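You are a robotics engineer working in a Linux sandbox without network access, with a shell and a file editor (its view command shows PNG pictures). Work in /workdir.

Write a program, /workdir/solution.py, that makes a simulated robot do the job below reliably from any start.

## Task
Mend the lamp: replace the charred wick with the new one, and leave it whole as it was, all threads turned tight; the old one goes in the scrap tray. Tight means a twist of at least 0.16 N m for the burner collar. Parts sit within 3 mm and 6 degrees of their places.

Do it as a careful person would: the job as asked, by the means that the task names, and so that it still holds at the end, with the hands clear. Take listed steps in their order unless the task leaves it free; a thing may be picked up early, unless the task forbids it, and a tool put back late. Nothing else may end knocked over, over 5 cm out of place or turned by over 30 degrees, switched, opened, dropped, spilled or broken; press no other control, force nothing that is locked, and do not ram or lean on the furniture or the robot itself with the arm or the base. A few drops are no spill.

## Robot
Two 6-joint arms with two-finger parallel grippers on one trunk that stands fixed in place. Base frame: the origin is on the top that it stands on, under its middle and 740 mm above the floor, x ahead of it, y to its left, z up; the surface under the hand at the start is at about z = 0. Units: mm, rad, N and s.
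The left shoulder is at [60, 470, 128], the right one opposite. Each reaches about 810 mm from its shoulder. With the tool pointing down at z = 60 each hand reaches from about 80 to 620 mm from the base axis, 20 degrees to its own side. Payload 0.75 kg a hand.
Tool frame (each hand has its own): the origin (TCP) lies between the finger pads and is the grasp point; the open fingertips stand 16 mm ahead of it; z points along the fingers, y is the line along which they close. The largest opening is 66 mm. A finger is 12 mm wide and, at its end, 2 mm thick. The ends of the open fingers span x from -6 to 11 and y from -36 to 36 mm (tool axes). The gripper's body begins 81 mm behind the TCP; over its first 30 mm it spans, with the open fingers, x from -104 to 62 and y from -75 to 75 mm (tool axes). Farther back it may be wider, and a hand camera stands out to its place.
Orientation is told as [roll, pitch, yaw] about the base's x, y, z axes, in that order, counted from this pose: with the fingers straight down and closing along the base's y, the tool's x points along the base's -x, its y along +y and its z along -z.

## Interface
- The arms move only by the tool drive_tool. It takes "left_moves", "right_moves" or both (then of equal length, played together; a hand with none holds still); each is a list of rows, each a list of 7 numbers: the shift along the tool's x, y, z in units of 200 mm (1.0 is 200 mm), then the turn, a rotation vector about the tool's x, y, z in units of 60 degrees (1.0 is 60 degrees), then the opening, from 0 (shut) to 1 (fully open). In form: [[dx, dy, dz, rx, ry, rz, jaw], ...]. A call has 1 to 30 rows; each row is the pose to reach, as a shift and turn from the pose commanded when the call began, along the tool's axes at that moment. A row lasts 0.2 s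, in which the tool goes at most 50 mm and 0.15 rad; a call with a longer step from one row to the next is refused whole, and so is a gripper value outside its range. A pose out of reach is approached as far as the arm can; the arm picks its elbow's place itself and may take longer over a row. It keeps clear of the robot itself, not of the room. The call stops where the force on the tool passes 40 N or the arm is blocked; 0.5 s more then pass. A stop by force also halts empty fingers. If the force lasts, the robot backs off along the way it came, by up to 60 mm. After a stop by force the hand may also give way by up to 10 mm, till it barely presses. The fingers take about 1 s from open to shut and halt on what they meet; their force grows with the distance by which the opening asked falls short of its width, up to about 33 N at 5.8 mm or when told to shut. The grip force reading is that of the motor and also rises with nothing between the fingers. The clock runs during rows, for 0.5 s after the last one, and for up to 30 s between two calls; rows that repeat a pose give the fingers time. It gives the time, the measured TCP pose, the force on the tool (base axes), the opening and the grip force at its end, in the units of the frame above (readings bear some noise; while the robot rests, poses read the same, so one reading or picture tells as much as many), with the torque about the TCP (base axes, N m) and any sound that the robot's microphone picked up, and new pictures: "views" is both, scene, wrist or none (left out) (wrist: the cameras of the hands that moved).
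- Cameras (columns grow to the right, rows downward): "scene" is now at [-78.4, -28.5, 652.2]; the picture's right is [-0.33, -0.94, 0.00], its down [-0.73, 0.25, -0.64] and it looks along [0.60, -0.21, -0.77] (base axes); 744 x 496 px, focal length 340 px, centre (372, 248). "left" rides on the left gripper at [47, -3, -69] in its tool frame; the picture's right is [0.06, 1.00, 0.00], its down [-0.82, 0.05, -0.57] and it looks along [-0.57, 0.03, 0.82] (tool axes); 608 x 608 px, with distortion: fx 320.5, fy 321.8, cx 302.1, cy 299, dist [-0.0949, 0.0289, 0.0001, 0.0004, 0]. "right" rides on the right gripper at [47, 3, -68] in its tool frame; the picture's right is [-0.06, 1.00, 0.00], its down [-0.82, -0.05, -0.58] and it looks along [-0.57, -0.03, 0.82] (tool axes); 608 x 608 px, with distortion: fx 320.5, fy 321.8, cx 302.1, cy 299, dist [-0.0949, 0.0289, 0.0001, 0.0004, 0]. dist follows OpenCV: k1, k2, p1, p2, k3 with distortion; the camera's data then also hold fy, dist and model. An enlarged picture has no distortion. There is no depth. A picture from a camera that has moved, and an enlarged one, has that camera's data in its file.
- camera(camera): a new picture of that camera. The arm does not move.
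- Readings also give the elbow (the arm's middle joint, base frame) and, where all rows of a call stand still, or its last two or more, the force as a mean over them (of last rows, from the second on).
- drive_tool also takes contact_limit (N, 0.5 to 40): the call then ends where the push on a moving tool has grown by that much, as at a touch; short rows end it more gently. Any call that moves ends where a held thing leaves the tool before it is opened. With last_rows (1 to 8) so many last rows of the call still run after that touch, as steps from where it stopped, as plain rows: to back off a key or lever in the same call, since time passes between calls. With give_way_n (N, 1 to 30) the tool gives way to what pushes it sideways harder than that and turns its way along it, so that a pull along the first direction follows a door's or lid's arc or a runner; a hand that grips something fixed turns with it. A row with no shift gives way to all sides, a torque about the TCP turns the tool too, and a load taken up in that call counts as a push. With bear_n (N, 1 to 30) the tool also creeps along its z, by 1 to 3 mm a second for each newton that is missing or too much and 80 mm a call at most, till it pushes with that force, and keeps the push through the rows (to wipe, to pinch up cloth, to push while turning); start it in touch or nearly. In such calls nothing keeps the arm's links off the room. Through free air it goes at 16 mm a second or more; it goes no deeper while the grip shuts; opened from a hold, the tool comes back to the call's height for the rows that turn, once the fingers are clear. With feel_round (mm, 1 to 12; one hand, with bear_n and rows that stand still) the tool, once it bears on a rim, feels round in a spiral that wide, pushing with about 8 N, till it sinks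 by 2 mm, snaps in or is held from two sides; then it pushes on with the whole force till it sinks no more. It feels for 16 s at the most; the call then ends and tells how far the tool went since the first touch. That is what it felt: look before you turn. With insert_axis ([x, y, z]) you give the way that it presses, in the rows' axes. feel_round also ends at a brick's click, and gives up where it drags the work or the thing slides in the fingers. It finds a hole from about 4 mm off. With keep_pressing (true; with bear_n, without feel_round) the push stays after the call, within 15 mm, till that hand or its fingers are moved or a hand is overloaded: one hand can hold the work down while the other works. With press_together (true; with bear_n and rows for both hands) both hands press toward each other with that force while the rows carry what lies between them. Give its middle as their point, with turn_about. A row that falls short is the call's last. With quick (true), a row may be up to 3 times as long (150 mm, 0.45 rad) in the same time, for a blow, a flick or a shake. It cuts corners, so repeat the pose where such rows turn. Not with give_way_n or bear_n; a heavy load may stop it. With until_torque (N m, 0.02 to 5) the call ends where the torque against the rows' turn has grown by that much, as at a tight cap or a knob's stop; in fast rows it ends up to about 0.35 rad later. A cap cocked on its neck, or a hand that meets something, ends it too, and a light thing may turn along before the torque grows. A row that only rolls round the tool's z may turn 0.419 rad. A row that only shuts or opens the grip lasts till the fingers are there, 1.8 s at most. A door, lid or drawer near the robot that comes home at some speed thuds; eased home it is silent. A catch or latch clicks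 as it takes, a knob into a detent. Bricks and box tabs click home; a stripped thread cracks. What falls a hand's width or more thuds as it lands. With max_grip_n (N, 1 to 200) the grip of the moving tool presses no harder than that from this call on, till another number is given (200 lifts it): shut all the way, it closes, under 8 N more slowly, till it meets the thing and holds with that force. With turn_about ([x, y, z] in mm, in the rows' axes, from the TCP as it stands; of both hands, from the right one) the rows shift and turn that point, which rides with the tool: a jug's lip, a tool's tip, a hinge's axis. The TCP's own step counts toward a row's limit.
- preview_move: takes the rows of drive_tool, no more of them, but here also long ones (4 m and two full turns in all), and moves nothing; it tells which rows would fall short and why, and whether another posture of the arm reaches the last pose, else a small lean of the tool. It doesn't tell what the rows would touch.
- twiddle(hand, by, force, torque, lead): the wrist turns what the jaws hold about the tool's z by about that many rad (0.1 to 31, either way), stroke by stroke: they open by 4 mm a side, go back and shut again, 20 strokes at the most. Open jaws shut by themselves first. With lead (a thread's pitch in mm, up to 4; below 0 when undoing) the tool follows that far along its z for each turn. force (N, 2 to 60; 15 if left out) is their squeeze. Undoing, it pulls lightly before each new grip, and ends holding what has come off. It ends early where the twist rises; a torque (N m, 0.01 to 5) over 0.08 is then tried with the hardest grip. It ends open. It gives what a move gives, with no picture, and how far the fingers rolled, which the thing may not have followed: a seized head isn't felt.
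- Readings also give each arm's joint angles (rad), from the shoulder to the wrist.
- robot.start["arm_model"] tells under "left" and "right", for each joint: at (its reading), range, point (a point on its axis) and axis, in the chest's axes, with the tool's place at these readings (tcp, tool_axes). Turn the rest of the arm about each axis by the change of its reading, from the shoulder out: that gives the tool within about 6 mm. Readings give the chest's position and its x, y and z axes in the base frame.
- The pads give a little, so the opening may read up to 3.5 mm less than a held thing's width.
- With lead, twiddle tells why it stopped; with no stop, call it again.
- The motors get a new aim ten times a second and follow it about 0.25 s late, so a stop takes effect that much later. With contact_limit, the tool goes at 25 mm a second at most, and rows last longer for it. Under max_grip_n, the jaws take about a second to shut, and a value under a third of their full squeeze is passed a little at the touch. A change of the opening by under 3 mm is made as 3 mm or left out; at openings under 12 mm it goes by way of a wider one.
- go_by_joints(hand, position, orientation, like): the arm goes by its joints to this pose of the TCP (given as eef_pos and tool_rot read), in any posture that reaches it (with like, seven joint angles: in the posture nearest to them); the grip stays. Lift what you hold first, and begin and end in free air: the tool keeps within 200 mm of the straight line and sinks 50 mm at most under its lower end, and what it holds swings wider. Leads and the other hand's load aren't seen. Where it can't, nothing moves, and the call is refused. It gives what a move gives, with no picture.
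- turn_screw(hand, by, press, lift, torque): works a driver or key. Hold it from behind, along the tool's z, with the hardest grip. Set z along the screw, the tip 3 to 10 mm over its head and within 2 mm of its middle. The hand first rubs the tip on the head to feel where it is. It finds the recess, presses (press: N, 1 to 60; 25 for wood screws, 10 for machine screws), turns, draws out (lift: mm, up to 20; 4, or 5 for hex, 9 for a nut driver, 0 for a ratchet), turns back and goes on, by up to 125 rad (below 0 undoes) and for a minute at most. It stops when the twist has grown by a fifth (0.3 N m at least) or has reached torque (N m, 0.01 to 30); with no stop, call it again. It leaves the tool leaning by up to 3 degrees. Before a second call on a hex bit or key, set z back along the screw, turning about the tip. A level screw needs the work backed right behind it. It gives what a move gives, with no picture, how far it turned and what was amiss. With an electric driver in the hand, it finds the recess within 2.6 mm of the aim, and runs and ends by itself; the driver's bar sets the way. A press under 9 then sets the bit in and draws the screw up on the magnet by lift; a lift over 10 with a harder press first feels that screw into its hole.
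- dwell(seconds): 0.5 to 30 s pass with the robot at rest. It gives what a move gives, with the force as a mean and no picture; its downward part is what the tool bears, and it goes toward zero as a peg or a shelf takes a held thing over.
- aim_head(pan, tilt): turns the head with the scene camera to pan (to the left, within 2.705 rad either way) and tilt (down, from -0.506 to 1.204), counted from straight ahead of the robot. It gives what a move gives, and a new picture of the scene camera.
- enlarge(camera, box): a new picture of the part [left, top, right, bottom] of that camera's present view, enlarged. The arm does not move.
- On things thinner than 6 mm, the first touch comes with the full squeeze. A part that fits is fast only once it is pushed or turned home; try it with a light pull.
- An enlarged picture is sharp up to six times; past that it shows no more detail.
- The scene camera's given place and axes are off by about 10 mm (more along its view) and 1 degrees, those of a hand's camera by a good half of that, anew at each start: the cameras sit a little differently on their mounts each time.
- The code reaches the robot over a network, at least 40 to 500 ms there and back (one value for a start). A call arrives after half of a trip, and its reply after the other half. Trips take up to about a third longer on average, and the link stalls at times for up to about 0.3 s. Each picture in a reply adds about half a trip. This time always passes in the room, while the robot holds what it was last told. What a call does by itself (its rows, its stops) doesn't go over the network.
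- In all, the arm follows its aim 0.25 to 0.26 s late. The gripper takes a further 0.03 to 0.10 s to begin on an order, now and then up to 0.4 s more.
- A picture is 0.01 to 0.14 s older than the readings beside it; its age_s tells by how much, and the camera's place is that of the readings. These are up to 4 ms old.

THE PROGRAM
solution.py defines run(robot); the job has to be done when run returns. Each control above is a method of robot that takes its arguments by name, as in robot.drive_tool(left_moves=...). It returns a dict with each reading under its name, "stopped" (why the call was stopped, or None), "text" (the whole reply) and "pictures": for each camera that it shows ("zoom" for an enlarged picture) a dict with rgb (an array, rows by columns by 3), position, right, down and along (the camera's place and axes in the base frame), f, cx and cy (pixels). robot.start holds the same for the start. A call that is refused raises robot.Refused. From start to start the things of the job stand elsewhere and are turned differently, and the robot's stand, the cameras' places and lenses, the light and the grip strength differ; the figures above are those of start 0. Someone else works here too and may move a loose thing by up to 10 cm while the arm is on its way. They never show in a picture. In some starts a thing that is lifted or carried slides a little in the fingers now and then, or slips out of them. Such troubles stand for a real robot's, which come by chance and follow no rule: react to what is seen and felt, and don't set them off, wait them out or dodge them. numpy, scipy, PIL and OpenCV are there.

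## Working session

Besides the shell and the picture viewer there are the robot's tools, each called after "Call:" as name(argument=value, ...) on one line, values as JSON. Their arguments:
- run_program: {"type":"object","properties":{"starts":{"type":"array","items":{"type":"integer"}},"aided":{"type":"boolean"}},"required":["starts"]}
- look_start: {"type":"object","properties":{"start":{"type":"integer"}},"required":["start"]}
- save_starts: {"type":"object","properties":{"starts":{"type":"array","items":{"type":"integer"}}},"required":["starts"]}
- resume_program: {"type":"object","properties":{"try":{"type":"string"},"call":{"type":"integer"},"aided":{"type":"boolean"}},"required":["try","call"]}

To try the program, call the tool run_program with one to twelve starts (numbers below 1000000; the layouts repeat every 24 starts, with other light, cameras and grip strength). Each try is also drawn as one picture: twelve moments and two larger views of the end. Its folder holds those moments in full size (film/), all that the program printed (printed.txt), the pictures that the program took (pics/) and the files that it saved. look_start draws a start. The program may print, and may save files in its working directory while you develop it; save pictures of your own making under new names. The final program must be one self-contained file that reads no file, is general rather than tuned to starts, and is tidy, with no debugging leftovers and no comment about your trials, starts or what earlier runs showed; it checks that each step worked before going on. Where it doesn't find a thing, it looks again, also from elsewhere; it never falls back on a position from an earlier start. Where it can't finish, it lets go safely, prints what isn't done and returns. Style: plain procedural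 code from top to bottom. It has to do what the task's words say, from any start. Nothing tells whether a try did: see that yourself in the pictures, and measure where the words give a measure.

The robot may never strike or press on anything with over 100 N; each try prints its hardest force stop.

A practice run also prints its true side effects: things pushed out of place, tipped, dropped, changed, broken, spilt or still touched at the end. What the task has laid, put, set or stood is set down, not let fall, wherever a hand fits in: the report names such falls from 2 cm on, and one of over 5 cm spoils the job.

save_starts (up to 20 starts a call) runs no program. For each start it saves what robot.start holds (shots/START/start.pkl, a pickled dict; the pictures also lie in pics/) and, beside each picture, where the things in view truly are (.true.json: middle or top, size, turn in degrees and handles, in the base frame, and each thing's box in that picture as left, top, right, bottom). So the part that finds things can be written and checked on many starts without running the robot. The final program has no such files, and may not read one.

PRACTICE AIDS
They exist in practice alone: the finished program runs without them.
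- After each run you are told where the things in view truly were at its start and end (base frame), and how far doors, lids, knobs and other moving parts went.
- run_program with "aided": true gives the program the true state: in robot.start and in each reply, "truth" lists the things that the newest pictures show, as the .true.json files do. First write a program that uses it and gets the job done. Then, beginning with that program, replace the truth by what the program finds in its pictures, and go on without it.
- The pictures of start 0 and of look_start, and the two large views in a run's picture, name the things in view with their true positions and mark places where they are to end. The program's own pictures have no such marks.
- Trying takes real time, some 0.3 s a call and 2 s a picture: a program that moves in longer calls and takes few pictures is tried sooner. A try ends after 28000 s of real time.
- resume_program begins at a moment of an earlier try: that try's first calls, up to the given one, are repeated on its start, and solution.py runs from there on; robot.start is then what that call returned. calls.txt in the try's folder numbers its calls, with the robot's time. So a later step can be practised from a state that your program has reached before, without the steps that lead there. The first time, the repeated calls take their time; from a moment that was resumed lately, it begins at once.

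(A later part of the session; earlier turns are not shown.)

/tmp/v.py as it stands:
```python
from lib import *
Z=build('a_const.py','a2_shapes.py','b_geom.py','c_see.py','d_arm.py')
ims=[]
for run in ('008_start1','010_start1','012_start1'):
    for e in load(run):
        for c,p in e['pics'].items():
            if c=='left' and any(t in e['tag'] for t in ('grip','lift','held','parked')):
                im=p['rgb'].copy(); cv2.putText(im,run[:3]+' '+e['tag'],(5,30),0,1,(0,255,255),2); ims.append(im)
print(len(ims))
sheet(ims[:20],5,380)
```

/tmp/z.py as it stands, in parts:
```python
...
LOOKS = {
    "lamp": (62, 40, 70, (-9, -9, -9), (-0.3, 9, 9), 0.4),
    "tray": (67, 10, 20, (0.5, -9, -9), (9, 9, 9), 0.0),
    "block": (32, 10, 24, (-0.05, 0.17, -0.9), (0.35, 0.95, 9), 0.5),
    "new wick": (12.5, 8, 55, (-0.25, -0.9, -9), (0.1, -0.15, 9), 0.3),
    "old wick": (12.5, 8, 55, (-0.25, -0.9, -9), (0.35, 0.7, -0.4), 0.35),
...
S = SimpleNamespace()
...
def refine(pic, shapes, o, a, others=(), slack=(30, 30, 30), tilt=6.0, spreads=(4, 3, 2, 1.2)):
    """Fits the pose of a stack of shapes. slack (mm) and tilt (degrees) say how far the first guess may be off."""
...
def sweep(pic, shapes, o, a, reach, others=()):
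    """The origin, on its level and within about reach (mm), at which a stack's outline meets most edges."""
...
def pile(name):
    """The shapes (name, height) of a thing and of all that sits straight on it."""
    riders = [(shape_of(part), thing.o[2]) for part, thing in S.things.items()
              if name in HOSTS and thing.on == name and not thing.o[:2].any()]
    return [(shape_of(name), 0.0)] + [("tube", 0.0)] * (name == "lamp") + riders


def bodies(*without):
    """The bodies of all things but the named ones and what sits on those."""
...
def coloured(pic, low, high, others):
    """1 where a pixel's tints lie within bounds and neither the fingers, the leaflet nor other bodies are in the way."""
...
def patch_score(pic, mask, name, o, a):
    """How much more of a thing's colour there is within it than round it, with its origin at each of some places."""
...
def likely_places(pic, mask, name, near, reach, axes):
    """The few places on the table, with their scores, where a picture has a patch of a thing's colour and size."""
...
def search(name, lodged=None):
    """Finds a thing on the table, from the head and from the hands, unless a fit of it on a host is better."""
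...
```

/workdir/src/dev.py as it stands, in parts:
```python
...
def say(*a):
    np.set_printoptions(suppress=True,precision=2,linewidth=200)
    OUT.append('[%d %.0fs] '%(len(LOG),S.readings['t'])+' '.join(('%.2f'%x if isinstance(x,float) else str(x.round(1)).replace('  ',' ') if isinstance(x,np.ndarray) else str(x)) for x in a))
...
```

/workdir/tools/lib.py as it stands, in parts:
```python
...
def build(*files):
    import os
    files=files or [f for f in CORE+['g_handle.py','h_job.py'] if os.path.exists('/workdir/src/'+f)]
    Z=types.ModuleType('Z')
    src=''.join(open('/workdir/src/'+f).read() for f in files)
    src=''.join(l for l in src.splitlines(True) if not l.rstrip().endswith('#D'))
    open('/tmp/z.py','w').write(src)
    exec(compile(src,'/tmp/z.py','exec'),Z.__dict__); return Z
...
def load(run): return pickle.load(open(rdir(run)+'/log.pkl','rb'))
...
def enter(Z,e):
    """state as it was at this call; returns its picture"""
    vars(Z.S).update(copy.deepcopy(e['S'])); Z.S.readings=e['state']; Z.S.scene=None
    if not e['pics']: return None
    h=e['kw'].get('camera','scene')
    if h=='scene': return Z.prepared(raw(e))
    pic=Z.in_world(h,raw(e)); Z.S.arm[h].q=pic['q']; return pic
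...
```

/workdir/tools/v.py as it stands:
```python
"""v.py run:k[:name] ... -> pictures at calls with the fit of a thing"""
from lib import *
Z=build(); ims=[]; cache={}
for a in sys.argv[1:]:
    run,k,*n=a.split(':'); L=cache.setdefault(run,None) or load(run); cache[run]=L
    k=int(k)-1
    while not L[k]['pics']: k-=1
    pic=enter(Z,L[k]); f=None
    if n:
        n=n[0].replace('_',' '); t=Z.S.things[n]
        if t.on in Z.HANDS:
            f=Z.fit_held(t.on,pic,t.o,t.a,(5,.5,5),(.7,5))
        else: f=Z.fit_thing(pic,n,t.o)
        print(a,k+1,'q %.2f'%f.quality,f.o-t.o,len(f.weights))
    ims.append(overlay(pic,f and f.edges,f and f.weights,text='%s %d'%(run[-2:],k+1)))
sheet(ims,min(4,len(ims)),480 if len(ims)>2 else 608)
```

Call:
run_program(starts=[54,55,56], aided=true)

```text
start 54: the program ran to its end; ended at 1745 s after 1060 calls; force stops 0; side effects: none; picture: runs/026_start54/film.png
truly, at the start (base frame, mm): oil lamp base middle [318.0, 91.0, 71.0], turned -105.0 degrees; new wick middle [237.0, -103.0, 28.0], turned 163.0 degrees; flame spreader middle [318.0, 91.0, 142.0], turned -105.0 degrees; chimney gallery middle [318.0, 91.0, 111.0], turned -105.0 degrees; glass chimney middle [318.0, 91.0, 178.0], turned -105.0 degrees; burner collar middle [318.0, 91.0, 108.0], turned -105.0 degrees; charred wick middle [318.0, 91.0, 113.0], turned -105.0 degrees; scrap tray top [359.0, -104.0, 4.0], turned -125.0 degrees; spreader block middle [400.0, 270.0, 12.0], turned -90.0 degrees; lamp leaflet middle [655.0, 223.0, 133.0], turned -87.0 degrees; scrap tray middle [359.0, -104.0, 15.0], turned -125.0 degrees
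truly, at the end (base frame, mm): oil lamp base middle [319.0, 91.0, 71.0], turned -104.0 degrees; new wick middle [319.0, 91.0, 113.0], turned 117.0 degrees; flame spreader middle [318.0, 91.0, 142.0], turned 28.0 degrees; chimney gallery middle [319.0, 91.0, 111.0], turned -89.0 degrees; glass chimney middle [320.0, 90.0, 178.0], turned -99.0 degrees; burner collar middle [319.0, 91.0, 108.0], turned 51.0 degrees; charred wick middle [367.0, -104.0, 32.0], turned -67.0 degrees; scrap tray top [359.0, -105.0, 4.0], turned -125.0 degrees; spreader block middle [399.0, 269.0, 12.0], turned -90.0 degrees
The lamp has its new wick and is whole again; the charred wick is in the scrap tray.

start 55: the program ran to its end; ended at 1051 s after 438 calls; force stops 0; side effects: none; picture: runs/026_start55/film.png
truly, at the start (base frame, mm): oil lamp base middle [357.0, -43.0, 71.0], turned -111.0 degrees; new wick middle [83.0, -75.0, 28.0], turned 112.0 degrees; flame spreader middle [357.0, -43.0, 142.0], turned -111.0 degrees; chimney gallery middle [357.0, -43.0, 111.0], turned -111.0 degrees; glass chimney middle [357.0, -43.0, 178.0], turned -111.0 degrees; burner collar middle [357.0, -43.0, 108.0], turned -111.0 degrees; charred wick middle [357.0, -43.0, 113.0], turned -111.0 degrees; scrap tray top [356.0, -233.0, 4.0], turned -61.0 degrees; scrap tray middle [356.0, -233.0, 15.0], turned -61.0 degrees; spreader block middle [350.0, 170.0, 12.0], turned -90.0 degrees
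truly, at the end (base frame, mm): oil lamp base middle [357.0, -43.0, 71.0], turned -111.0 degrees; new wick middle [83.0, -75.0, 28.0], turned 112.0 degrees; flame spreader middle [162.0, -95.0, 19.0], turned 141.0 degrees; chimney gallery middle [358.0, -44.0, 111.0], turned -111.0 degrees; glass chimney middle [484.0, -457.0, 75.0], turned -159.0 degrees; burner collar middle [357.0, -43.0, 108.0], turned -111.0 degrees; charred wick middle [357.0, -43.0, 113.0], turned -111.0 degrees; scrap tray top [356.0, -233.0, 4.0], turned -61.0 degrees; scrap tray middle [356.0, -233.0, 15.0], turned -61.0 degrees; spreader block middle [350.0, 170.0, 12.0], turned -90.0 degrees
Stopped: the gallery is nowhere to be seen. Not done: take the gallery off; stand the flame spreader in its block; unscrew the collar; put the charred wick in the scrap tray; put the new wick on; screw the collar on tight; put the flame spreader back; put the gallery back; put the chimney back.

start 56: the program ran to its end; ended at 244 s after 109 calls; force stops 0; side effects: lamp chimney is still touched; picture: runs/026_start56/film.png
truly, at the start (base frame, mm): oil lamp base middle [281.0, 49.0, 71.0], turned -79.0 degrees; new wick middle [410.0, 48.0, 28.0], turned -156.0 degrees; flame spreader middle [281.0, 49.0, 142.0], turned -79.0 degrees; chimney gallery middle [281.0, 49.0, 111.0], turned -79.0 degrees; glass chimney middle [281.0, 49.0, 178.0], turned -79.0 degrees; burner collar middle [281.0, 49.0, 108.0], turned -79.0 degrees; charred wick middle [281.0, 49.0, 113.0], turned -79.0 degrees; scrap tray top [250.0, -229.0, 4.0], turned -93.0 degrees; scrap tray middle [250.0, -229.0, 15.0], turned -93.0 degrees; spreader block middle [400.0, 270.0, 12.0], turned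 -90.0 degrees; lamp leaflet middle [613.0, 206.0, 133.0], turned -105.0 degrees
truly, at the end (base frame, mm): oil lamp base middle [281.0, 49.0, 71.0], turned -79.0 degrees; new wick middle [410.0, 48.0, 28.0], turned -156.0 degrees; flame spreader middle [281.0, 49.0, 142.0], turned -79.0 degrees; chimney gallery middle [282.0, 49.0, 111.0], turned -79.0 degrees; glass chimney middle [126.0, 342.0, 27.0], turned 129.0 degrees; burner collar middle [281.0, 49.0, 108.0], turned -79.0 degrees; charred wick middle [281.0, 49.0, 113.0], turned -79.0 degrees; scrap tray top [250.0, -229.0, 4.0], turned -93.0 degrees; spreader block middle [400.0, 270.0, 12.0], turned -90.0 degrees; scrap tray middle [250.0, -229.0, 15.0], turned -93.0 degrees
Stopped: no hand can carry the chimney to the table. Not done: take the chimney off; take the gallery off; stand the flame spreader in its block; unscrew the collar; put the charred wick in the scrap tray; put the new wick on; screw the collar on tight; put the flame spreader back; put the gallery back; put the chimney back.
```

```bash
cd /workdir; f(){ grep -E "DROP|TROUBLE|STOPPED|sees|PLAN|on host$2" runs/026_start$1/say.txt | grep -v "test drop" | sed -e 's/; the commanded.*//' | cut -c1-135; }; echo == 54; f 54 X | awk '{print substr($0,1,110)}' | grep -vE "PLAN" | head -40; echo == 55; f 55 | sed -n '/DROP gallery/,$p' | head -24; echo == 56; f 56 | head -7
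```

```text
== 54
[33 60s] DROP chimney 41 [333.5 101.4 150.5]
[56 104s] head sees chimney 0.47 [102.1 184.8 -0.5] 0.10 -11.57 true [ 87 176   0] y-129 t0
[65 130s] hand sees chimney [102.2 184.7 74.5] left 0.49 [100.2 179.4 -0.1] 0.11 154.38 true [ 87 176   0] y-1
[106 195s] DROP gallery 54 [333.2 101. 155.8]
[108 199s] STOPPED drive_tool stopped in row 1 (left hand): the held thing left the tool
[108 199s] TROUBLE the left arm was stopped: stopped in row 1 (left hand): the held thing left the tool
[155 278s] DROP spreader 40 [332.6 102.3 167.5]
[179 318s] head sees block 0.74 [416.9 280.3  0. ] 0.01 -150.06 true [400 270   0] y-90 t0
[318 506s] DROP collar 34 [334.8 99. 130.4]
[345 555s] head sees collar None None None None true [479 505   0] y81 t0
[347 564s] hand sees collar [453.4 100.2  0.6] left None None None None true [479 505   0] y81 t0
[349 569s] hand sees collar [403.4 230.2  0.6] left None None None None true [479 505   0] y81 t0
[351 573s] hand sees collar [403.4 -29.8  0.6] left None None None None true [479 505   0] y81 t0
[353 580s] hand sees collar [253.4 220.2  0.6] left None None None None true [479 505   0] y81 t0
[355 584s] hand sees collar [253.4 -19.8  0.6] left None None None None true [479 505   0] y81 t0
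[357 589s] hand sees collar [183.4 100.2  0.6] left None None None None true [479 505   0] y81 t0
[359 594s] hand sees collar [393.4 420.2  0.6] left 0.63 [484.4 519.6 -0.9] 0.11 -147.40 true [479 505   0] y8
[396 656s] DROP old wick 41 [335. 102. 132.3]
[444 738s] DROP new wick 79 [283.4 -63.4 87. ]
[455 756s] head sees new wick 0.69 [280.6 -64.1 -0. ] 0.20 -81.55 true [264 -72   0] y164 t0
[457 769s] hand sees new wick [280.6 -64.2 27.5] left 0.71 [283.4 -64.4 -0.4] 0.23 -94.61 true [264 -72   0] y
[517 859s] STOPPED drive_tool stopped in row 7 (left hand): the held thing left the tool
[517 859s] TROUBLE the left arm was stopped: stopped in row 7 (left hand): the held thing left the tool
[544 900s] head sees collar None None None None true [477 508   0] y111 t0
[546 910s] hand sees collar [453.7 100.8  0.1] left None None None None true [477 508   0] y111 t0
[548 914s] hand sees collar [403.7 230.8  0.1] left None None None None true [477 508   0] y111 t0
[550 918s] hand sees collar [403.7 -29.2  0.1] left None None None None true [477 508   0] y111 t0
[552 923s] hand sees collar [253.7 220.8  0.1] left None None None None true [477 508   0] y111 t0
[554 928s] hand sees collar [253.7 -19.2  0.1] left None None None None true [477 508   0] y111 t0
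[556 932s] hand sees collar [183.7 100.8  0.1] left None None None None true [477 508   0] y111 t0
[558 939s] hand sees collar [393.7 420.8  0.1] left 0.64 [483.5 522.6 -1. ] 0.09 -140.97 true [477 508   0] y1
[731 1176s] DROP spreader 85 [407.5 216.4 95.1]
[742 1197s] head sees spreader 0.64 [509.7 346.6 37. ] 179.71 65.34 true [492 335   0] y-99 t180
[744 1203s] hand sees spreader [509.7 346.7 18.5] left 0.65 [502.3 348.9 35.9] 179.75 174.66 true [492 335   0
[847 1394s] DROP gallery 82 [381.6 392.5 68. ]
[858 1417s] head sees gallery 0.68 [387.7 393.9  0. ] 0.06 -120.40 true [371 383   0] y-66 t0
[860 1423s] hand sees gallery [387.7 393.9 12. ] left 0.66 [379.9 393.5 -1. ] 0.05 -64.85 true [371 383   0] y
[920 1510s] DROP chimney 76 [126.7 146.3 89.6]
[929 1528s] head sees chimney 0.48 [128.5 150.7 -0.5] 0.22 -12.53 true [113 142   0] y-124 t0
[931 1535s] hand sees chimney [128.7 150.7 74.5] left 0.44 [127.7 146.6 -0.4] 0.17 -117.76 true [113 142   0] 
== 55
[84 188s] DROP gallery 34 [359.7 -44.4 135. ]
[110 240s] TROUBLE the gallery doesn't sit as it should on the table
[118 256s] head sees gallery 0.35 [ 125.6 -451.4  29. ] 96.53 -163.13 true [358 -44  99] y-111 t0
[120 267s] hand sees gallery [479.4 -44.7  0.7] right None None None None true [358 -44  99] y-111 t0
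[122 271s] hand sees gallery [429.4 85.3  0.7] right None None None None true [358 -44  99] y-111 t0
[124 275s] hand sees gallery [ 429.4 -174.7  0.7] right None None None None true [358 -44  99] y-111 t0
[126 280s] hand sees gallery [279.4 75.3  0.7] right None None None None true [358 -44  99] y-111 t0
[128 284s] hand sees gallery [ 279.4 -164.7  0.7] right None None None None true [358 -44  99] y-111 t0
[130 289s] hand sees gallery [209.4 -44.7  0.7] right None None None None true [358 -44  99] y-111 t0
[147 335s] hand sees gallery [419.4 275.3  0.7] left None None None None true [358 -44  99] y-111 t0
[150 342s] hand sees gallery [ 419.4 -364.7  0.7] right None None None None true [358 -44  99] y-111 t0
[153 350s] hand sees gallery [209.4 235.3  0.7] left None None None None true [358 -44  99] y-111 t0
[156 358s] hand sees gallery [ 209.4 -324.7  0.7] right None None None None true [358 -44  99] y-111 t0
[156 358s] TROUBLE no hand can carry the gallery to the table
[163 366s] head sees gallery 0.36 [129.1 457.4 29. ] 96.14 162.47 true [358 -44  99] y-111 t0
[165 378s] hand sees gallery [479.4 -44.7  0.7] right None None None None true [358 -44  99] y-111 t0
[167 382s] hand sees gallery [429.4 85.3  0.7] right None None None None true [358 -44  99] y-111 t0
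[169 386s] hand sees gallery [ 429.4 -174.7  0.7] right None None None None true [358 -44  99] y-111 t0
[171 390s] hand sees gallery [279.4 75.3  0.7] right None None None None true [358 -44  99] y-111 t0
[173 394s] hand sees gallery [ 279.4 -164.7  0.7] right None None None None true [358 -44  99] y-111 t0
[175 399s] hand sees gallery [209.4 -44.7  0.7] right None None None None true [358 -44  99] y-111 t0
[178 410s] hand sees gallery [419.4 275.3  0.7] left None None None None true [358 -44  99] y-111 t0
[181 417s] hand sees gallery [ 419.4 -364.7  0.7] right None None None None true [358 -44  99] y-111 t0
[184 425s] hand sees gallery [209.4 235.3  0.7] left None None None None true [358 -44  99] y-111 t0
== 56
[31 56s] head sees new wick 0.39 [ 284.3 -248.6  16.2] 102.40 82.10 true [410  48   0] y-156 t0
[45 103s] hand sees new wick [ 288. -222.  10.3] right 0.40 [ 279.9 -228.5  55.8] 177.64 -37.47 true [410  48   0] y-156 t0
[48 120s] hand sees new wick [401.3 54.6  0. ] left 0.71 [409.5 55.8 -0.1] 0.23 -82.33 true [410  48   0] y-156 t0
[48 120s] PLAN chimney None left 20 None [100. 220. -0.] 0
[58 144s] DROP chimney 41 [281.5 58.7 143.2]
[64 157s] STOPPED drive_tool stopped in row 11 (left hand): the held thing left the tool
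[64 157s] TROUBLE the left arm was stopped: stopped in row 11 (left hand): the held thing left the tool
```

```bash
cd /workdir; grep -E "load chimney" runs/026_start54/say.txt | sed -n 1,4p | cut -c1-150; grep -E "load chimney" runs/026_start56/say.txt | cut -c1-150 | head -3; grep -E "find left block|find right block" runs/026_start54/say.txt | head -4 | cut -c1-150; grep -E "^\[51[2-9]|^\[52[0-3]" runs/026_start54/say.txt | cut -c1-170 | head -8; cd tools; cat > q.py <<'E'
import re,glob,collections,numpy as np
R=collections.defaultdict(list); W=collections.defaultdict(list)
for f in glob.glob('/workdir/runs/02[134]*/say.txt'):
    w0=None
    for l in open(f):
        m=re.search(r'took (.*) w ([\d.]+)',l)
        if m: w0=float(m[2])
        m=re.search(r'load (.*) q ([\d.]+)/([\d.]+).* w ([\d.]+)',l)
        if m: R[m[1]].append(float(m[2])/float(m[3])); W[m[1]].append(float(m[4])-w0)
for k in R: print(k,len(R[k]),np.percentile(R[k],[0,1,5,50]).round(2),np.percentile(W[k],[0,1,99,100]).round(1))
E
python3 q.py; python3 v.py 026_start54:176:block 026_start54:39:chimney 026_start56:62:chimney
```

```text
[38 66s] load chimney q 0.18/0.48 [11.5 0.5 -5.5] 9.1 SLID w 38.90 [332.8 101.8 179.3] true [318  92 132] y-104 t0
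[40 72s] load chimney q 0.24/0.48 [12.1 0.4 -1.6] 9.3 SLID w 38.90 [100.8 181.4 70.1] true [ 88 178  23] y-133 t0
[42 78s] load chimney q 0.31/0.48 [21.9 0.1 -1. ] 14.9 SLID w 39.50 [101. 169.5 17. ] true [ 87 176   0] y-129 t0
[44 83s] load chimney q 0.37/0.31 [16.3 0.2 -3.2] 6.2 SLID w 39.50 [101.1 171.6 10.7] true [ 86 182  -1] y-129 t4
[63 152s] load chimney q 0.15/0.44 [ 5.7 -0.6 -0.4] 0.8 SLID w 39.60 [280.1 58.3 180.1] true [281  50 139] y-88 t1
[176 312s] find left block None None None None true [400 270   0] y-90 t0
[181 323s] find left block 0.51 [-5.7 1.1 0.5] [411.2 281.4  0.5] 0.04 true [400 270   0] y-90 t0
[204 350s] find left block 0.65 [-0. -3.1 -1.4] [410.4 278.8 -0. ] 0.02 true [399 269   0] y-90 t0
[722 1162s] find left block 0.66 [ 0.2 -0.2 -0.3] [410.6 278.7 -0.3] 0.02 true [399 269   0] y-90 t0
[512 852s] find left collar 0.71 [0.2 0.2 0.1] [480.4 520.  -0.3] 0.10 true [474 507   0] y81 t0
[512 852s]   miss [1.7 1.3 1.8]
[514 855s] find left collar 0.71 [-0.2 0.1 0.2] [480.3 520.1 -0.1] 0.08 true [474 507   0] y81 t0
[514 855s]   miss [0.8 0.5 0.7]
[516 856s] took collar w 51.80 [-0.1 0. 18.2] tight [-0.2 0.1 0.1] 0.4 q 0.72 loose [-0.2 0.1 0.1] 0.5 q 0.71 0.71 true [474 506   0] y81 t0
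[517 859s] STOPPED drive_tool stopped in row 7 (left hand): the held thing left the tool; the commanded pose is now the measured one
[517 859s] TROUBLE the left arm was stopped: stopped in row 7 (left hand): the held thing left the tool; the commanded pose is now the measured one
[519 860s] load collar q 0.43/0.71 [-1.9 0.1 16.8] 9.2 SLID w 29.40 [478.9 518.9 22.8] true [472 505   2] y80 t0
chimney 220 [0.54 0.58 0.63 1.04] [-0.7 -0.6  0.   0.3]
gallery 224 [0.77 0.79 0.83 1.02] [-0.5 -0.5  0.   0. ]
spreader 279 [0.78 0.8  0.84 0.98] [0. 0. 0. 0.]
collar 241 [0.79 0.81 0.87 0.97] [-1.4 -1.4  0.   0. ]
old wick 111 [0.81 0.83 0.88 1.  ] [-0.3 -0.3  0.   0. ]
new wick 157 [0.89 0.93 0.96 1.03] [-0.3 -0.2  0.   0. ]
026_start54:176:block 176 q 0.06 [ 0.24 -0.3   0.  ] 24
026_start54:39:chimney 38 q 0.05 [-0.7   0.17  0.51] 368
026_start56:62:chimney 57 q 0.00 [0. 0. 0.] 0
```

View /workdir/view/a.png

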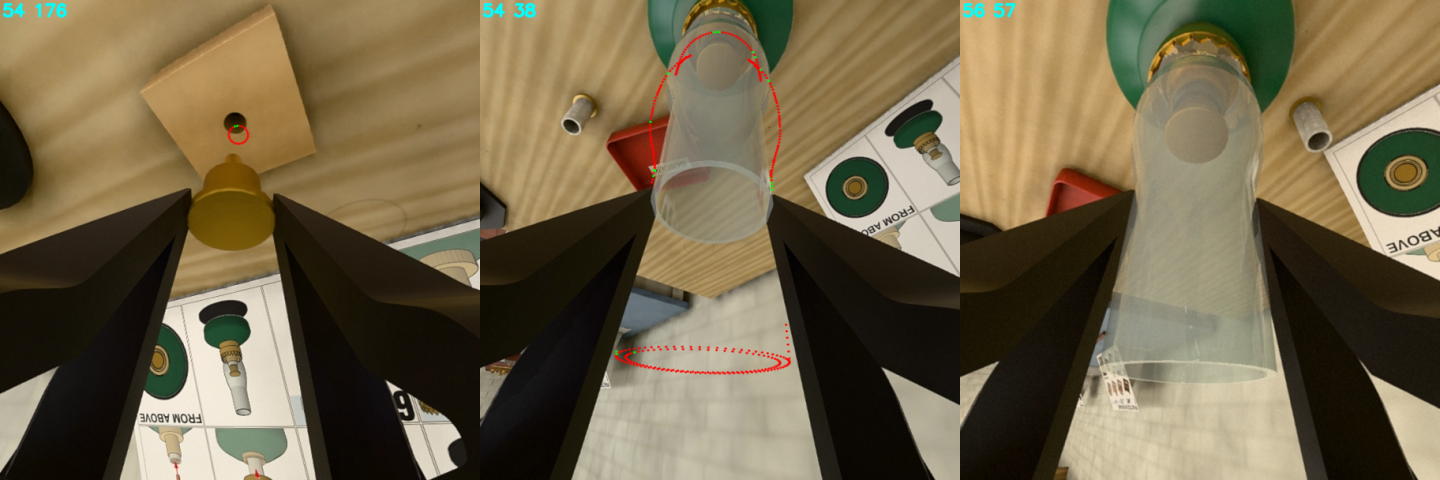

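```bash
cd /workdir/tools; cat > q.py <<'E'
from lib import *
Z=build(); S=Z.S
for run,k in (('026_start54',176),('021_start38',100),('021_start36',91)):
    L=load(run); pic=enter(Z,L[k-1]); t=S.things['block']
    o=Z.sweep(pic,Z.pile('block'),t.o,t.a,25,Z.bodies('block')); print(o-t.o)
    for sp in ((3,2,1.2),):
        f=Z.refine(pic,Z.pile('block'),o,Z.UP,Z.bodies('block'),(20,20,.7),.3,sp); print(f.quality,f.o-t.o,f.weights.round(1))
    m=Z.coloured(pic,*Z.LOOKS['block'][3:5],Z.bodies('block'))
    print(Z.likely_places(pic,m,'block',t.o,130,[Z.UP]), Z.patch_score(pic,m,'block',f.o,f.a))
E
python3 q.py
```

```text
[-5.83  0.83  0.  ]
0.4818897800073305 [-5.7   0.8   0.52] [0.6 0.5 0.6 0.5 0.5 0.4 0.4 0.4 0.5 0.5 0.5 0.6 0.6 0.5 0.4 0.5 0.3 0.4 0.4 0.4 0.4 0.5 0.6 0.6]
[(0.5740246176719666, array([418.92, 285.29,   0.  ]))] 0.43749997
[-7.5  -3.33  0.  ]
0.40974928660215887 [-7.89 -3.17  0.35] [0.8 0.8 0.8 0.7 0.7 0.6 0.5 0.3 0.3 0.2 0.2 0.2 0.2 0.1 0.1 0.1 0.1 0.1 0.2 0.3 0.4 0.6 0.7 0.8]
[(0.5890815258026123, array([362.13, 224.69,   0.  ]))] 0.5
[-4.17  2.5   0.  ]
0.4453751474136622 [-3.72  2.41  0.4 ] [0.7 0.7 0.7 0.6 0.5 0.5 0.5 0.4 0.4 0.4 0.4 0.5 0.5 0.3 0.4 0.3 0.2 0.2 0.2 0.4 0.4 0.5 0.5 0.6]
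[(0.5182482600212097, array([420.23, 257.47,   0.  ]))] 0.3125
```

```bash
cd /workdir; ls; ls src tools; wc -l src/*
```

```text
__pycache__
old
pics
runs
shots
solution.py
src
start0
tools
view
src:
a2_shapes.py
a_const.py
b_geom.py
c_see.py
d_arm.py
dev.py
e_world.py
ex.py
f_find.py
g_handle.py
h_job.py
resume.py
x1.py
x2.py
x3.py
x4.py
x5.py

tools:
b1.py
b2.py
ba.py
ba2.py
d1.py
ed.py
fr.py
fr2.py
fr3.py
fr4.py
fr5.py
lay.py
lib.py
mk.sh
mont.py
p1.py
q.py
rect.py
rep.sh
s1.py
s2.py
servo.py
state.py
stops.py
t1.py
t10.py
t11.py
t12.py
t2.py
t3.py
t4.py
t5.py
t6.py
t7.py
t8.py
t9.py
v.py
    56 src/a2_shapes.py
    55 src/a_const.py
   142 src/b_geom.py
   222 src/c_see.py
   214 src/d_arm.py
    37 src/dev.py
   167 src/e_world.py
     8 src/ex.py
   334 src/f_find.py
   552 src/g_handle.py
    65 src/h_job.py
     5 src/resume.py
    13 src/x1.py
    15 src/x2.py
    21 src/x3.py
    34 src/x4.py
    21 src/x5.py
  1961 total
```

```bash
cd /workdir; cat src/a_const.py src/a2_shapes.py src/b_geom.py
```

```text
"""Mends an oil lamp: takes it apart, changes the wick and builds it up again.

All lengths are in mm. Every part is a turned shape, so it is found by fitting its known outline
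to the edges in a picture. The hand cameras are calibrated on the fingers, and the arms on the lamp.
"""
from types import SimpleNamespace

import cv2
import numpy as np
from scipy.optimize import least_squares
from scipy.spatial.transform import Rotation

UP = np.array([0.0, 0.0, 1.0])
HANDS = ("left", "right")
SHOULDER = {"left": np.array([60.0, 470.0, 128.0]), "right": np.array([60.0, -470.0, 128.0])}
SIDE = {"left": -1.0, "right": 1.0}
UPPER_ARM, ELBOW_SKEW, FOREARM, HAND_LENGTH = 305.9, 0.1970, 300.0, 199.8
TOOL_DOWN = np.diag([-1.0, 1.0, -1.0])
JOINT_LIMITS = np.array([[-2.9, -1.6, 0.52, -1.4, 0.45, -2.9], [2.9, 1.17, 2.9, 1.4, 2.13, 2.9]])
ROBOT_FEET = [(0, 0, 62, 70), (0, 0, 38, 700), (60, 470, 112, 100), (60, -470, 112, 100), (60, 470, 65, 220),
              (60, -470, 65, 220)]
TRAVEL_ROOM, TIGHT_ROOM = 28.0, -1.0
FULL_OPEN = 66.0
HOVER = 20.0
HOSTS = ("lamp", "block")
TABLE_MIDDLE = np.array([340.0, 0.0, 0.0])
GRIP_DEPTH = 8.0
SPINS, WIDE_SPINS = (0, 30, -30, 60, -60, 85, -85), (110, -110, 135, -135, 160, -160)
DIPS = (40, 33, 25, 15, 0, -15, -30)
ENTRY_TRIES = [(0, 0)] * 4 + [(0.7, 0), (-0.7, 0), (0, 0.6), (0, -0.6), (1.4, 0), (-1.4, 0), (2.5, 0), (-2.5, 0)]

# The collar: the wrist's stroke (degrees) and the twists (N m) at which it is snug, tight and stuck.
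STROKE, SNUG, TIGHT, STUCK = 220.0, 0.17, 0.5, 0.85

# Views of a place (mm back from it, height, pitch, spin), and the places round the lamp to which a search goes.
LAMP_VIEWS = [(180, 290, 5, 0), (280, 290, 15, 0), (180, 280, 10, 45), (180, 280, 10, -45), (200, 150, 10, 0),
              (30, 300, 25, 0), (0, 205, 0, 0), (0, 205, 0, 85), (0, 205, 0, -85), (120, 200, 25, 0)]
WIDE_VIEWS = [(back, 285, pitch, spin) for spin in (0, 45, -45) for back, pitch in ((60, 10), (0, 0), (130, 20))]
CLOSE_VIEWS = [(20, height, pitch, spin) for height in (130, 200) for spin in (0, 50, -50) for pitch in (0, 20)]
CLOSE_VIEWS += WIDE_VIEWS + [(100, 200, 0, 85), (100, 200, 0, -85)]
HOST_VIEWS = {"lamp": [(110, height, 20, spin) for height in (215, 280) for spin in (0, 45, -45)] + LAMP_VIEWS,
              "block": CLOSE_VIEWS}
SEARCH_PLACES = [(120, 0), (70, 130), (70, -130), (-80, 120), (-80, -120), (-150, 0), (60, 320), (60, -320),
                 (-150, 280), (-150, -280)]

# How far each joint's aim has to lead it: for its sag, for its friction, and for both again with the arm's reach.
LEAD = np.array([[0, 3, 0, 0], [-16, 12, -13, 8], [-7, 7, -10, 0], [0, 1.5, 0, 0], [0, 3, 0, 0], [0, 2, 0, 0]]) / 1000

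FAINT_EDGE, LEAST_PATCH = 15.0, 0.18
EDGE_COLOURS = 290 * np.array([[0.48, 0.53, 0.70], [-0.72, -0.21, 0.66], [0.50, -0.82, 0.28]]).T * [0.9, 2.5, 2.5]

# Outline of one finger in the tool frame, y counted from its pad, and the samples on each edge.
FINGER = np.array([[16.08, 19.22, -24.11], [8.3, 2.33, 15.1], [8.37, 0.04, 15.68], [-1.56, -0.06, 15.61],
                   [-14.38, 3.49, -19.33], [-26.71, 6.91, -52.92], [-24.87, 7.57, -57.56], [-18.46, 7.96, -59.83]])
FINGER_SAMPLES = (24, 0, 8, 20, 24, 4, 4)

# Profiles (radius, height, mark), from the foot up the outside. A mark of 1 is a corner that shows
# as a line; -1 begins a stretch that hides other things but gives no edge of its own.
PROFILES = {
    "base": [(0, 0), (70, 0), (70, 4.8), (49.5, 14), (35.9, 24, -1), (36, 24.1), (59.8, 34.3), (63.7, 39.2),
             (64.75, 59.2), (61.7, 66.1), (50, 73.9), (40.2, 80.4), (24, 85.5, -1), (0, 85)],
    "tube": [(0, 85, -1), (21, 85), (21, 92), (20, 93), (16.6, 93, 1), (16.6, 85.1, -1), (9, 85.1), (9, 138.8),
             (8, 141, 1), (5.1, 141, 1), (4, 140, 1), (4, 120, -1), (0, 120)],
    "wick": [(9.6, 0, -1), (16, 0, 1), (16, 5, 1), (12.5, 5, 1), (12.5, 55, 1), (9.6, 55, 1), (9.6, 0.1)],
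    "collar": [(21.5, 0, -1), (26.87, 0, 1), (26.87, 14, 1), (15.5, 14), (15.5, 44), (14.5, 46), (13, 46, 1),
               (13, 12, -1), (21.5, 12)],
    "spreader": [(0, 0), (2.5, 0), (3.5, 2), (3.5, 18, -1), (10.5, 18, 1), (10.5, 32.2), (14.45, 34), (14.45, 36.2),
                 (13.9, 37), (0, 37)],
    "gallery": [(16, 0, 1), (29, 0, 1), (29, 14, -1), (29, 24, -1), (28.9, 19, -1), (27.5, 19, -1), (24.6, 4, -1),
                (18.6, 4), (18.6, 14.15, 1), (16, 14.15, 1), (16, 0.1, 1), (16.1, 0.05)],
    "chimney": [(22, 0), (24, 0, 1), (23.9, 18), (26.3, 32), (28.8, 42), (29, 52), (28.2, 62), (24.7, 74), (21.8, 86),
                (21.1, 100), (20.2, 150, 1), (18.1, 150, 1), (18.1, 149)],
    "block": [(0, 0, -1), (29, 0, -1), (29, 24, -1), (4.5, 24, 1), (4.5, 4, -1), (0, 4)],
    "tray": [(0, 0, -1), (0, 30)],
}

# The loose parts: where they are held (height, width) when upright, on their side and upside down; the squeeze; the
# hand's pitches that suit; their height when seated on the lamp; the heights at which their foot has to find its way
# over or into something; the leans from which they right themselves on the table; and their lean on their side.
WICK = SimpleNamespace(holds=((43, 24), (43, 24), (30, 24)), force=12, pitches=(0, 15, 30),
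                       seat=85, entries=(141,), leans=(0, 7, 14), side=94)
PARTS = {
    "old wick": WICK,
    "new wick": WICK,
    "collar": SimpleNamespace(holds=((11, 53), (36, 30), (7, 53)), force=30, pitches=(0,),
                              seat=85, entries=(126,), leans=(0, 12, 24, 36), side=111),
    "spreader": SimpleNamespace(holds=((35, 27.5), (35, 27.5), (7, 6.5)), force=16, pitches=(15, 30, 0),
                                seat=123, entries=(141,), leans=(76, 90, 62, 48, 34, 20), side=76),
    "gallery": SimpleNamespace(holds=((11, 57.5),) * 3, force=16, pitches=(0, 12),
                               seat=99, entries=(160, 131), leans=(0, 15, 30, 45), side=90),
    "chimney": SimpleNamespace(holds=((108, 41), (108, 41), (10, 48)), force=16, pitches=(20, 30),
                               seat=103, entries=(160, 123), leans=(0, 6), side=95),
}
OBSTACLE_RADIUS = {"tube": 12, "block": 43, "tray": 86}
BLOCK_TOP, BLOCK_SEAT, TRAY_FLOOR, THREAD_START = 24.0, 6.0, 4.0, 90.0

# How things look: the radius and the heights of their coloured body, the least and the most of its redness,
# warmth and lightness against the table, and the share of their outline that a true fit finds.
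BRASS = (-0.15, 0.5, -9), (0.45, 9, 9)
WOOD = (-0.15, -0.22, -0.5), (0.15, 0.25, 0.4)
LOOKS = {
    "lamp": (62, 40, 70, (-9, -9, -9), (-0.3, 9, 9), 0.4),
    "tray": (67, 10, 20, (0.5, -9, -9), (9, 9, 9), 0.0),
    "block": (32, 10, 24, (-0.05, 0.17, -0.9), (0.35, 0.95, 9), 0.5),
    "new wick": (12.5, 8, 55, (-0.25, -0.9, -9), (0.1, -0.15, 9), 0.3),
    "old wick": (12.5, 8, 55, (-0.25, -0.9, -9), (0.35, 0.7, -0.4), 0.35),
    "chimney": (24, 10, 145, (-0.25, -0.8, -0.5), (0.1, -0.08, 9), 0.18),
    "gallery": (28, 3, 20, *BRASS, 0.35),
    "collar": (22, 5, 40, *BRASS, 0.35),
    "spreader": (13, 20, 37, *BRASS, 0.35),
}

S = SimpleNamespace()


class Trouble(Exception):
    """A step that could not be done."""


# ---------------------------------------------------------------- geometry

def unit(v):
    return v / np.maximum(np.linalg.norm(v, axis=-1, keepdims=True), 1e-12)


def turn(rotvec):
    return cv2.Rodrigues(np.asarray(rotvec, float))[0]


def rotvec(matrix):
    return Rotation.from_matrix(matrix).as_rotvec()


def across(axis):
    """Two unit vectors at right angles to an axis."""
    u = unit(np.cross([0.0, 1.0, 0.0] if abs(axis[1]) < 0.9 else [1.0, 0.0, 0.0], axis))
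    return u, np.cross(axis, u)


def at(xy, z):
    return np.array([xy[0], xy[1], z], float)


def gap(a, b):
    """Distance seen from above."""
    return float(np.hypot(a[0] - b[0], a[1] - b[1]))


def lean(axis, other=UP):
    """Angle between two directions in degrees."""
    return float(np.degrees(np.arccos(np.clip(axis @ other, -1, 1))))


def upright(axis):
    return lean(axis) < 6


def leaning(degrees, heading):
    """The direction that leans from the vertical toward a heading, both in degrees."""
    return turn(UP * np.radians(heading)) @ turn([0, np.radians(degrees), 0]) @ UP


def heading_of(v):
    return float(np.degrees(np.arctan2(v[1], v[0])))


def forward(hand, q):
    """TCP, tool axes and elbow for six joint angles."""
    side = SIDE[hand]
    out = np.array([np.cos(side * q[0]), np.sin(side * q[0]), 0.0])
    hinge = np.array([-out[1], out[0], 0.0])
    elbow = SHOULDER[hand] + UPPER_ARM * (out * np.sin(q[1] + ELBOW_SKEW) + UP * np.cos(q[1] + ELBOW_SKEW))
    fore = out * np.sin(q[1] + q[2]) + UP * np.cos(q[1] + q[2])
    hinge = turn(fore * side * q[3]) @ hinge
    z = turn(hinge * q[4]) @ fore
    y = turn(z * side * q[5]) @ hinge
    return elbow + FOREARM * fore + HAND_LENGTH * z, np.column_stack([np.cross(y, z), y, z]), elbow


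def inverse(hand, p, axes):
    """Six joint angles for a tool pose, elbow up."""
    side, z = SIDE[hand], axes[:, 2]
    wrist = p - HAND_LENGTH * z - SHOULDER[hand]
    bearing, span = np.arctan2(wrist[1], wrist[0]), np.linalg.norm(wrist)
    slope = np.arctan2(np.hypot(wrist[0], wrist[1]), wrist[2])
    upper = slope - np.arccos(min(1.0, (UPPER_ARM ** 2 + span ** 2 - FOREARM ** 2) / (2 * UPPER_ARM * span)))
    lower = slope + np.arccos(min(1.0, (FOREARM ** 2 + span ** 2 - UPPER_ARM ** 2) / (2 * FOREARM * span)))
    out = np.array([np.cos(bearing), np.sin(bearing), 0.0])
    hinge, fore = np.array([-out[1], out[0], 0.0]), out * np.sin(lower) + UP * np.cos(lower)
    bend = unit(np.cross(fore, z))
    bend = bend if bend @ hinge >= 0 else -bend
    return np.array([side * bearing, upper - ELBOW_SKEW, lower - upper + ELBOW_SKEW,
                     side * np.arctan2(np.cross(hinge, bend) @ fore, hinge @ bend),
                     np.arctan2(np.cross(fore, z) @ bend, fore @ z),
                     side * np.arctan2(np.cross(bend, axes[:, 1]) @ z, bend @ axes[:, 1])])


def outward(hand, p):
    """Level direction from a shoulder to a place."""
    return unit(at(p, 0) - at(SHOULDER[hand], 0))


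def posture(hand, p, pitch=0.0, spin=0.0):
    """Tool axes at a place: fingers down, pitched away from the shoulder, then spun about the vertical (degrees)."""
    return turn(UP * np.radians(heading_of(outward(hand, p)) + spin)) @ turn([0, -np.radians(pitch), 0]) @ TOOL_DOWN


def swing_onto(a, b):
    """The shortest turn that takes one direction to another."""
    return turn(unit(np.cross(a, b) + 1e-9 * across(a)[0]) * np.radians(lean(a, b)))


def project(pic, points):
    """Pixels of points in a picture."""
    d = np.asarray(points, float) - pic["position"]
    depth = np.maximum(d @ pic["along"], 1.0)
    x, y = d @ pic["right"] / depth, d @ pic["down"] / depth
    if pic.get("dist") is not None:
        k = pic["dist"]
        r2 = np.minimum(x * x + y * y, 2.5)
        g = 1 + k[0] * r2 + k[1] * r2 * r2
        x, y = (x * g + 2 * k[2] * x * y + k[3] * (r2 + 2 * x * x), y * g + k[2] * (r2 + 2 * y * y) + 2 * k[3] * x * y)
    return np.stack([pic["f"] * x + pic["cx"], pic.get("fy", pic["f"]) * y + pic["cy"]], -1)


def ray(pic, uv):
    """Directions in which pixels look."""
    uv = np.asarray(uv, float)
    x = x0 = (uv[..., 0] - pic["cx"]) / pic["f"]
    y = y0 = (uv[..., 1] - pic["cy"]) / pic.get("fy", pic["f"])
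    if pic.get("dist") is not None:
        k = pic["dist"]
        for _ in range(10):
            r2 = x * x + y * y
            g = 1 + k[0] * r2 + k[1] * r2 * r2
            x, y = ((x0 - 2 * k[2] * x * y - k[3] * (r2 + 2 * x * x)) / g,
                    (y0 - k[2] * (r2 + 2 * y * y) - 2 * k[3] * x * y) / g)
    return unit(x[..., None] * pic["right"] + y[..., None] * pic["down"] + pic["along"])


def on_level(pic, uv, z):
    """Where pixels meet the level plane at a height."""
    d = ray(pic, uv)
    return pic["position"] + d * ((z - pic["position"][2]) / np.minimum(d[..., 2:], -1e-3))


def placed(pic, position, axes):
    """The same picture with its camera at another pose."""
    return dict(pic, position=position, right=axes[:, 0], down=axes[:, 1], along=axes[:, 2])


def camera_axes(pic):
    return Rotation.from_matrix(np.column_stack([pic["right"], pic["down"], pic["along"]])).as_matrix()
```

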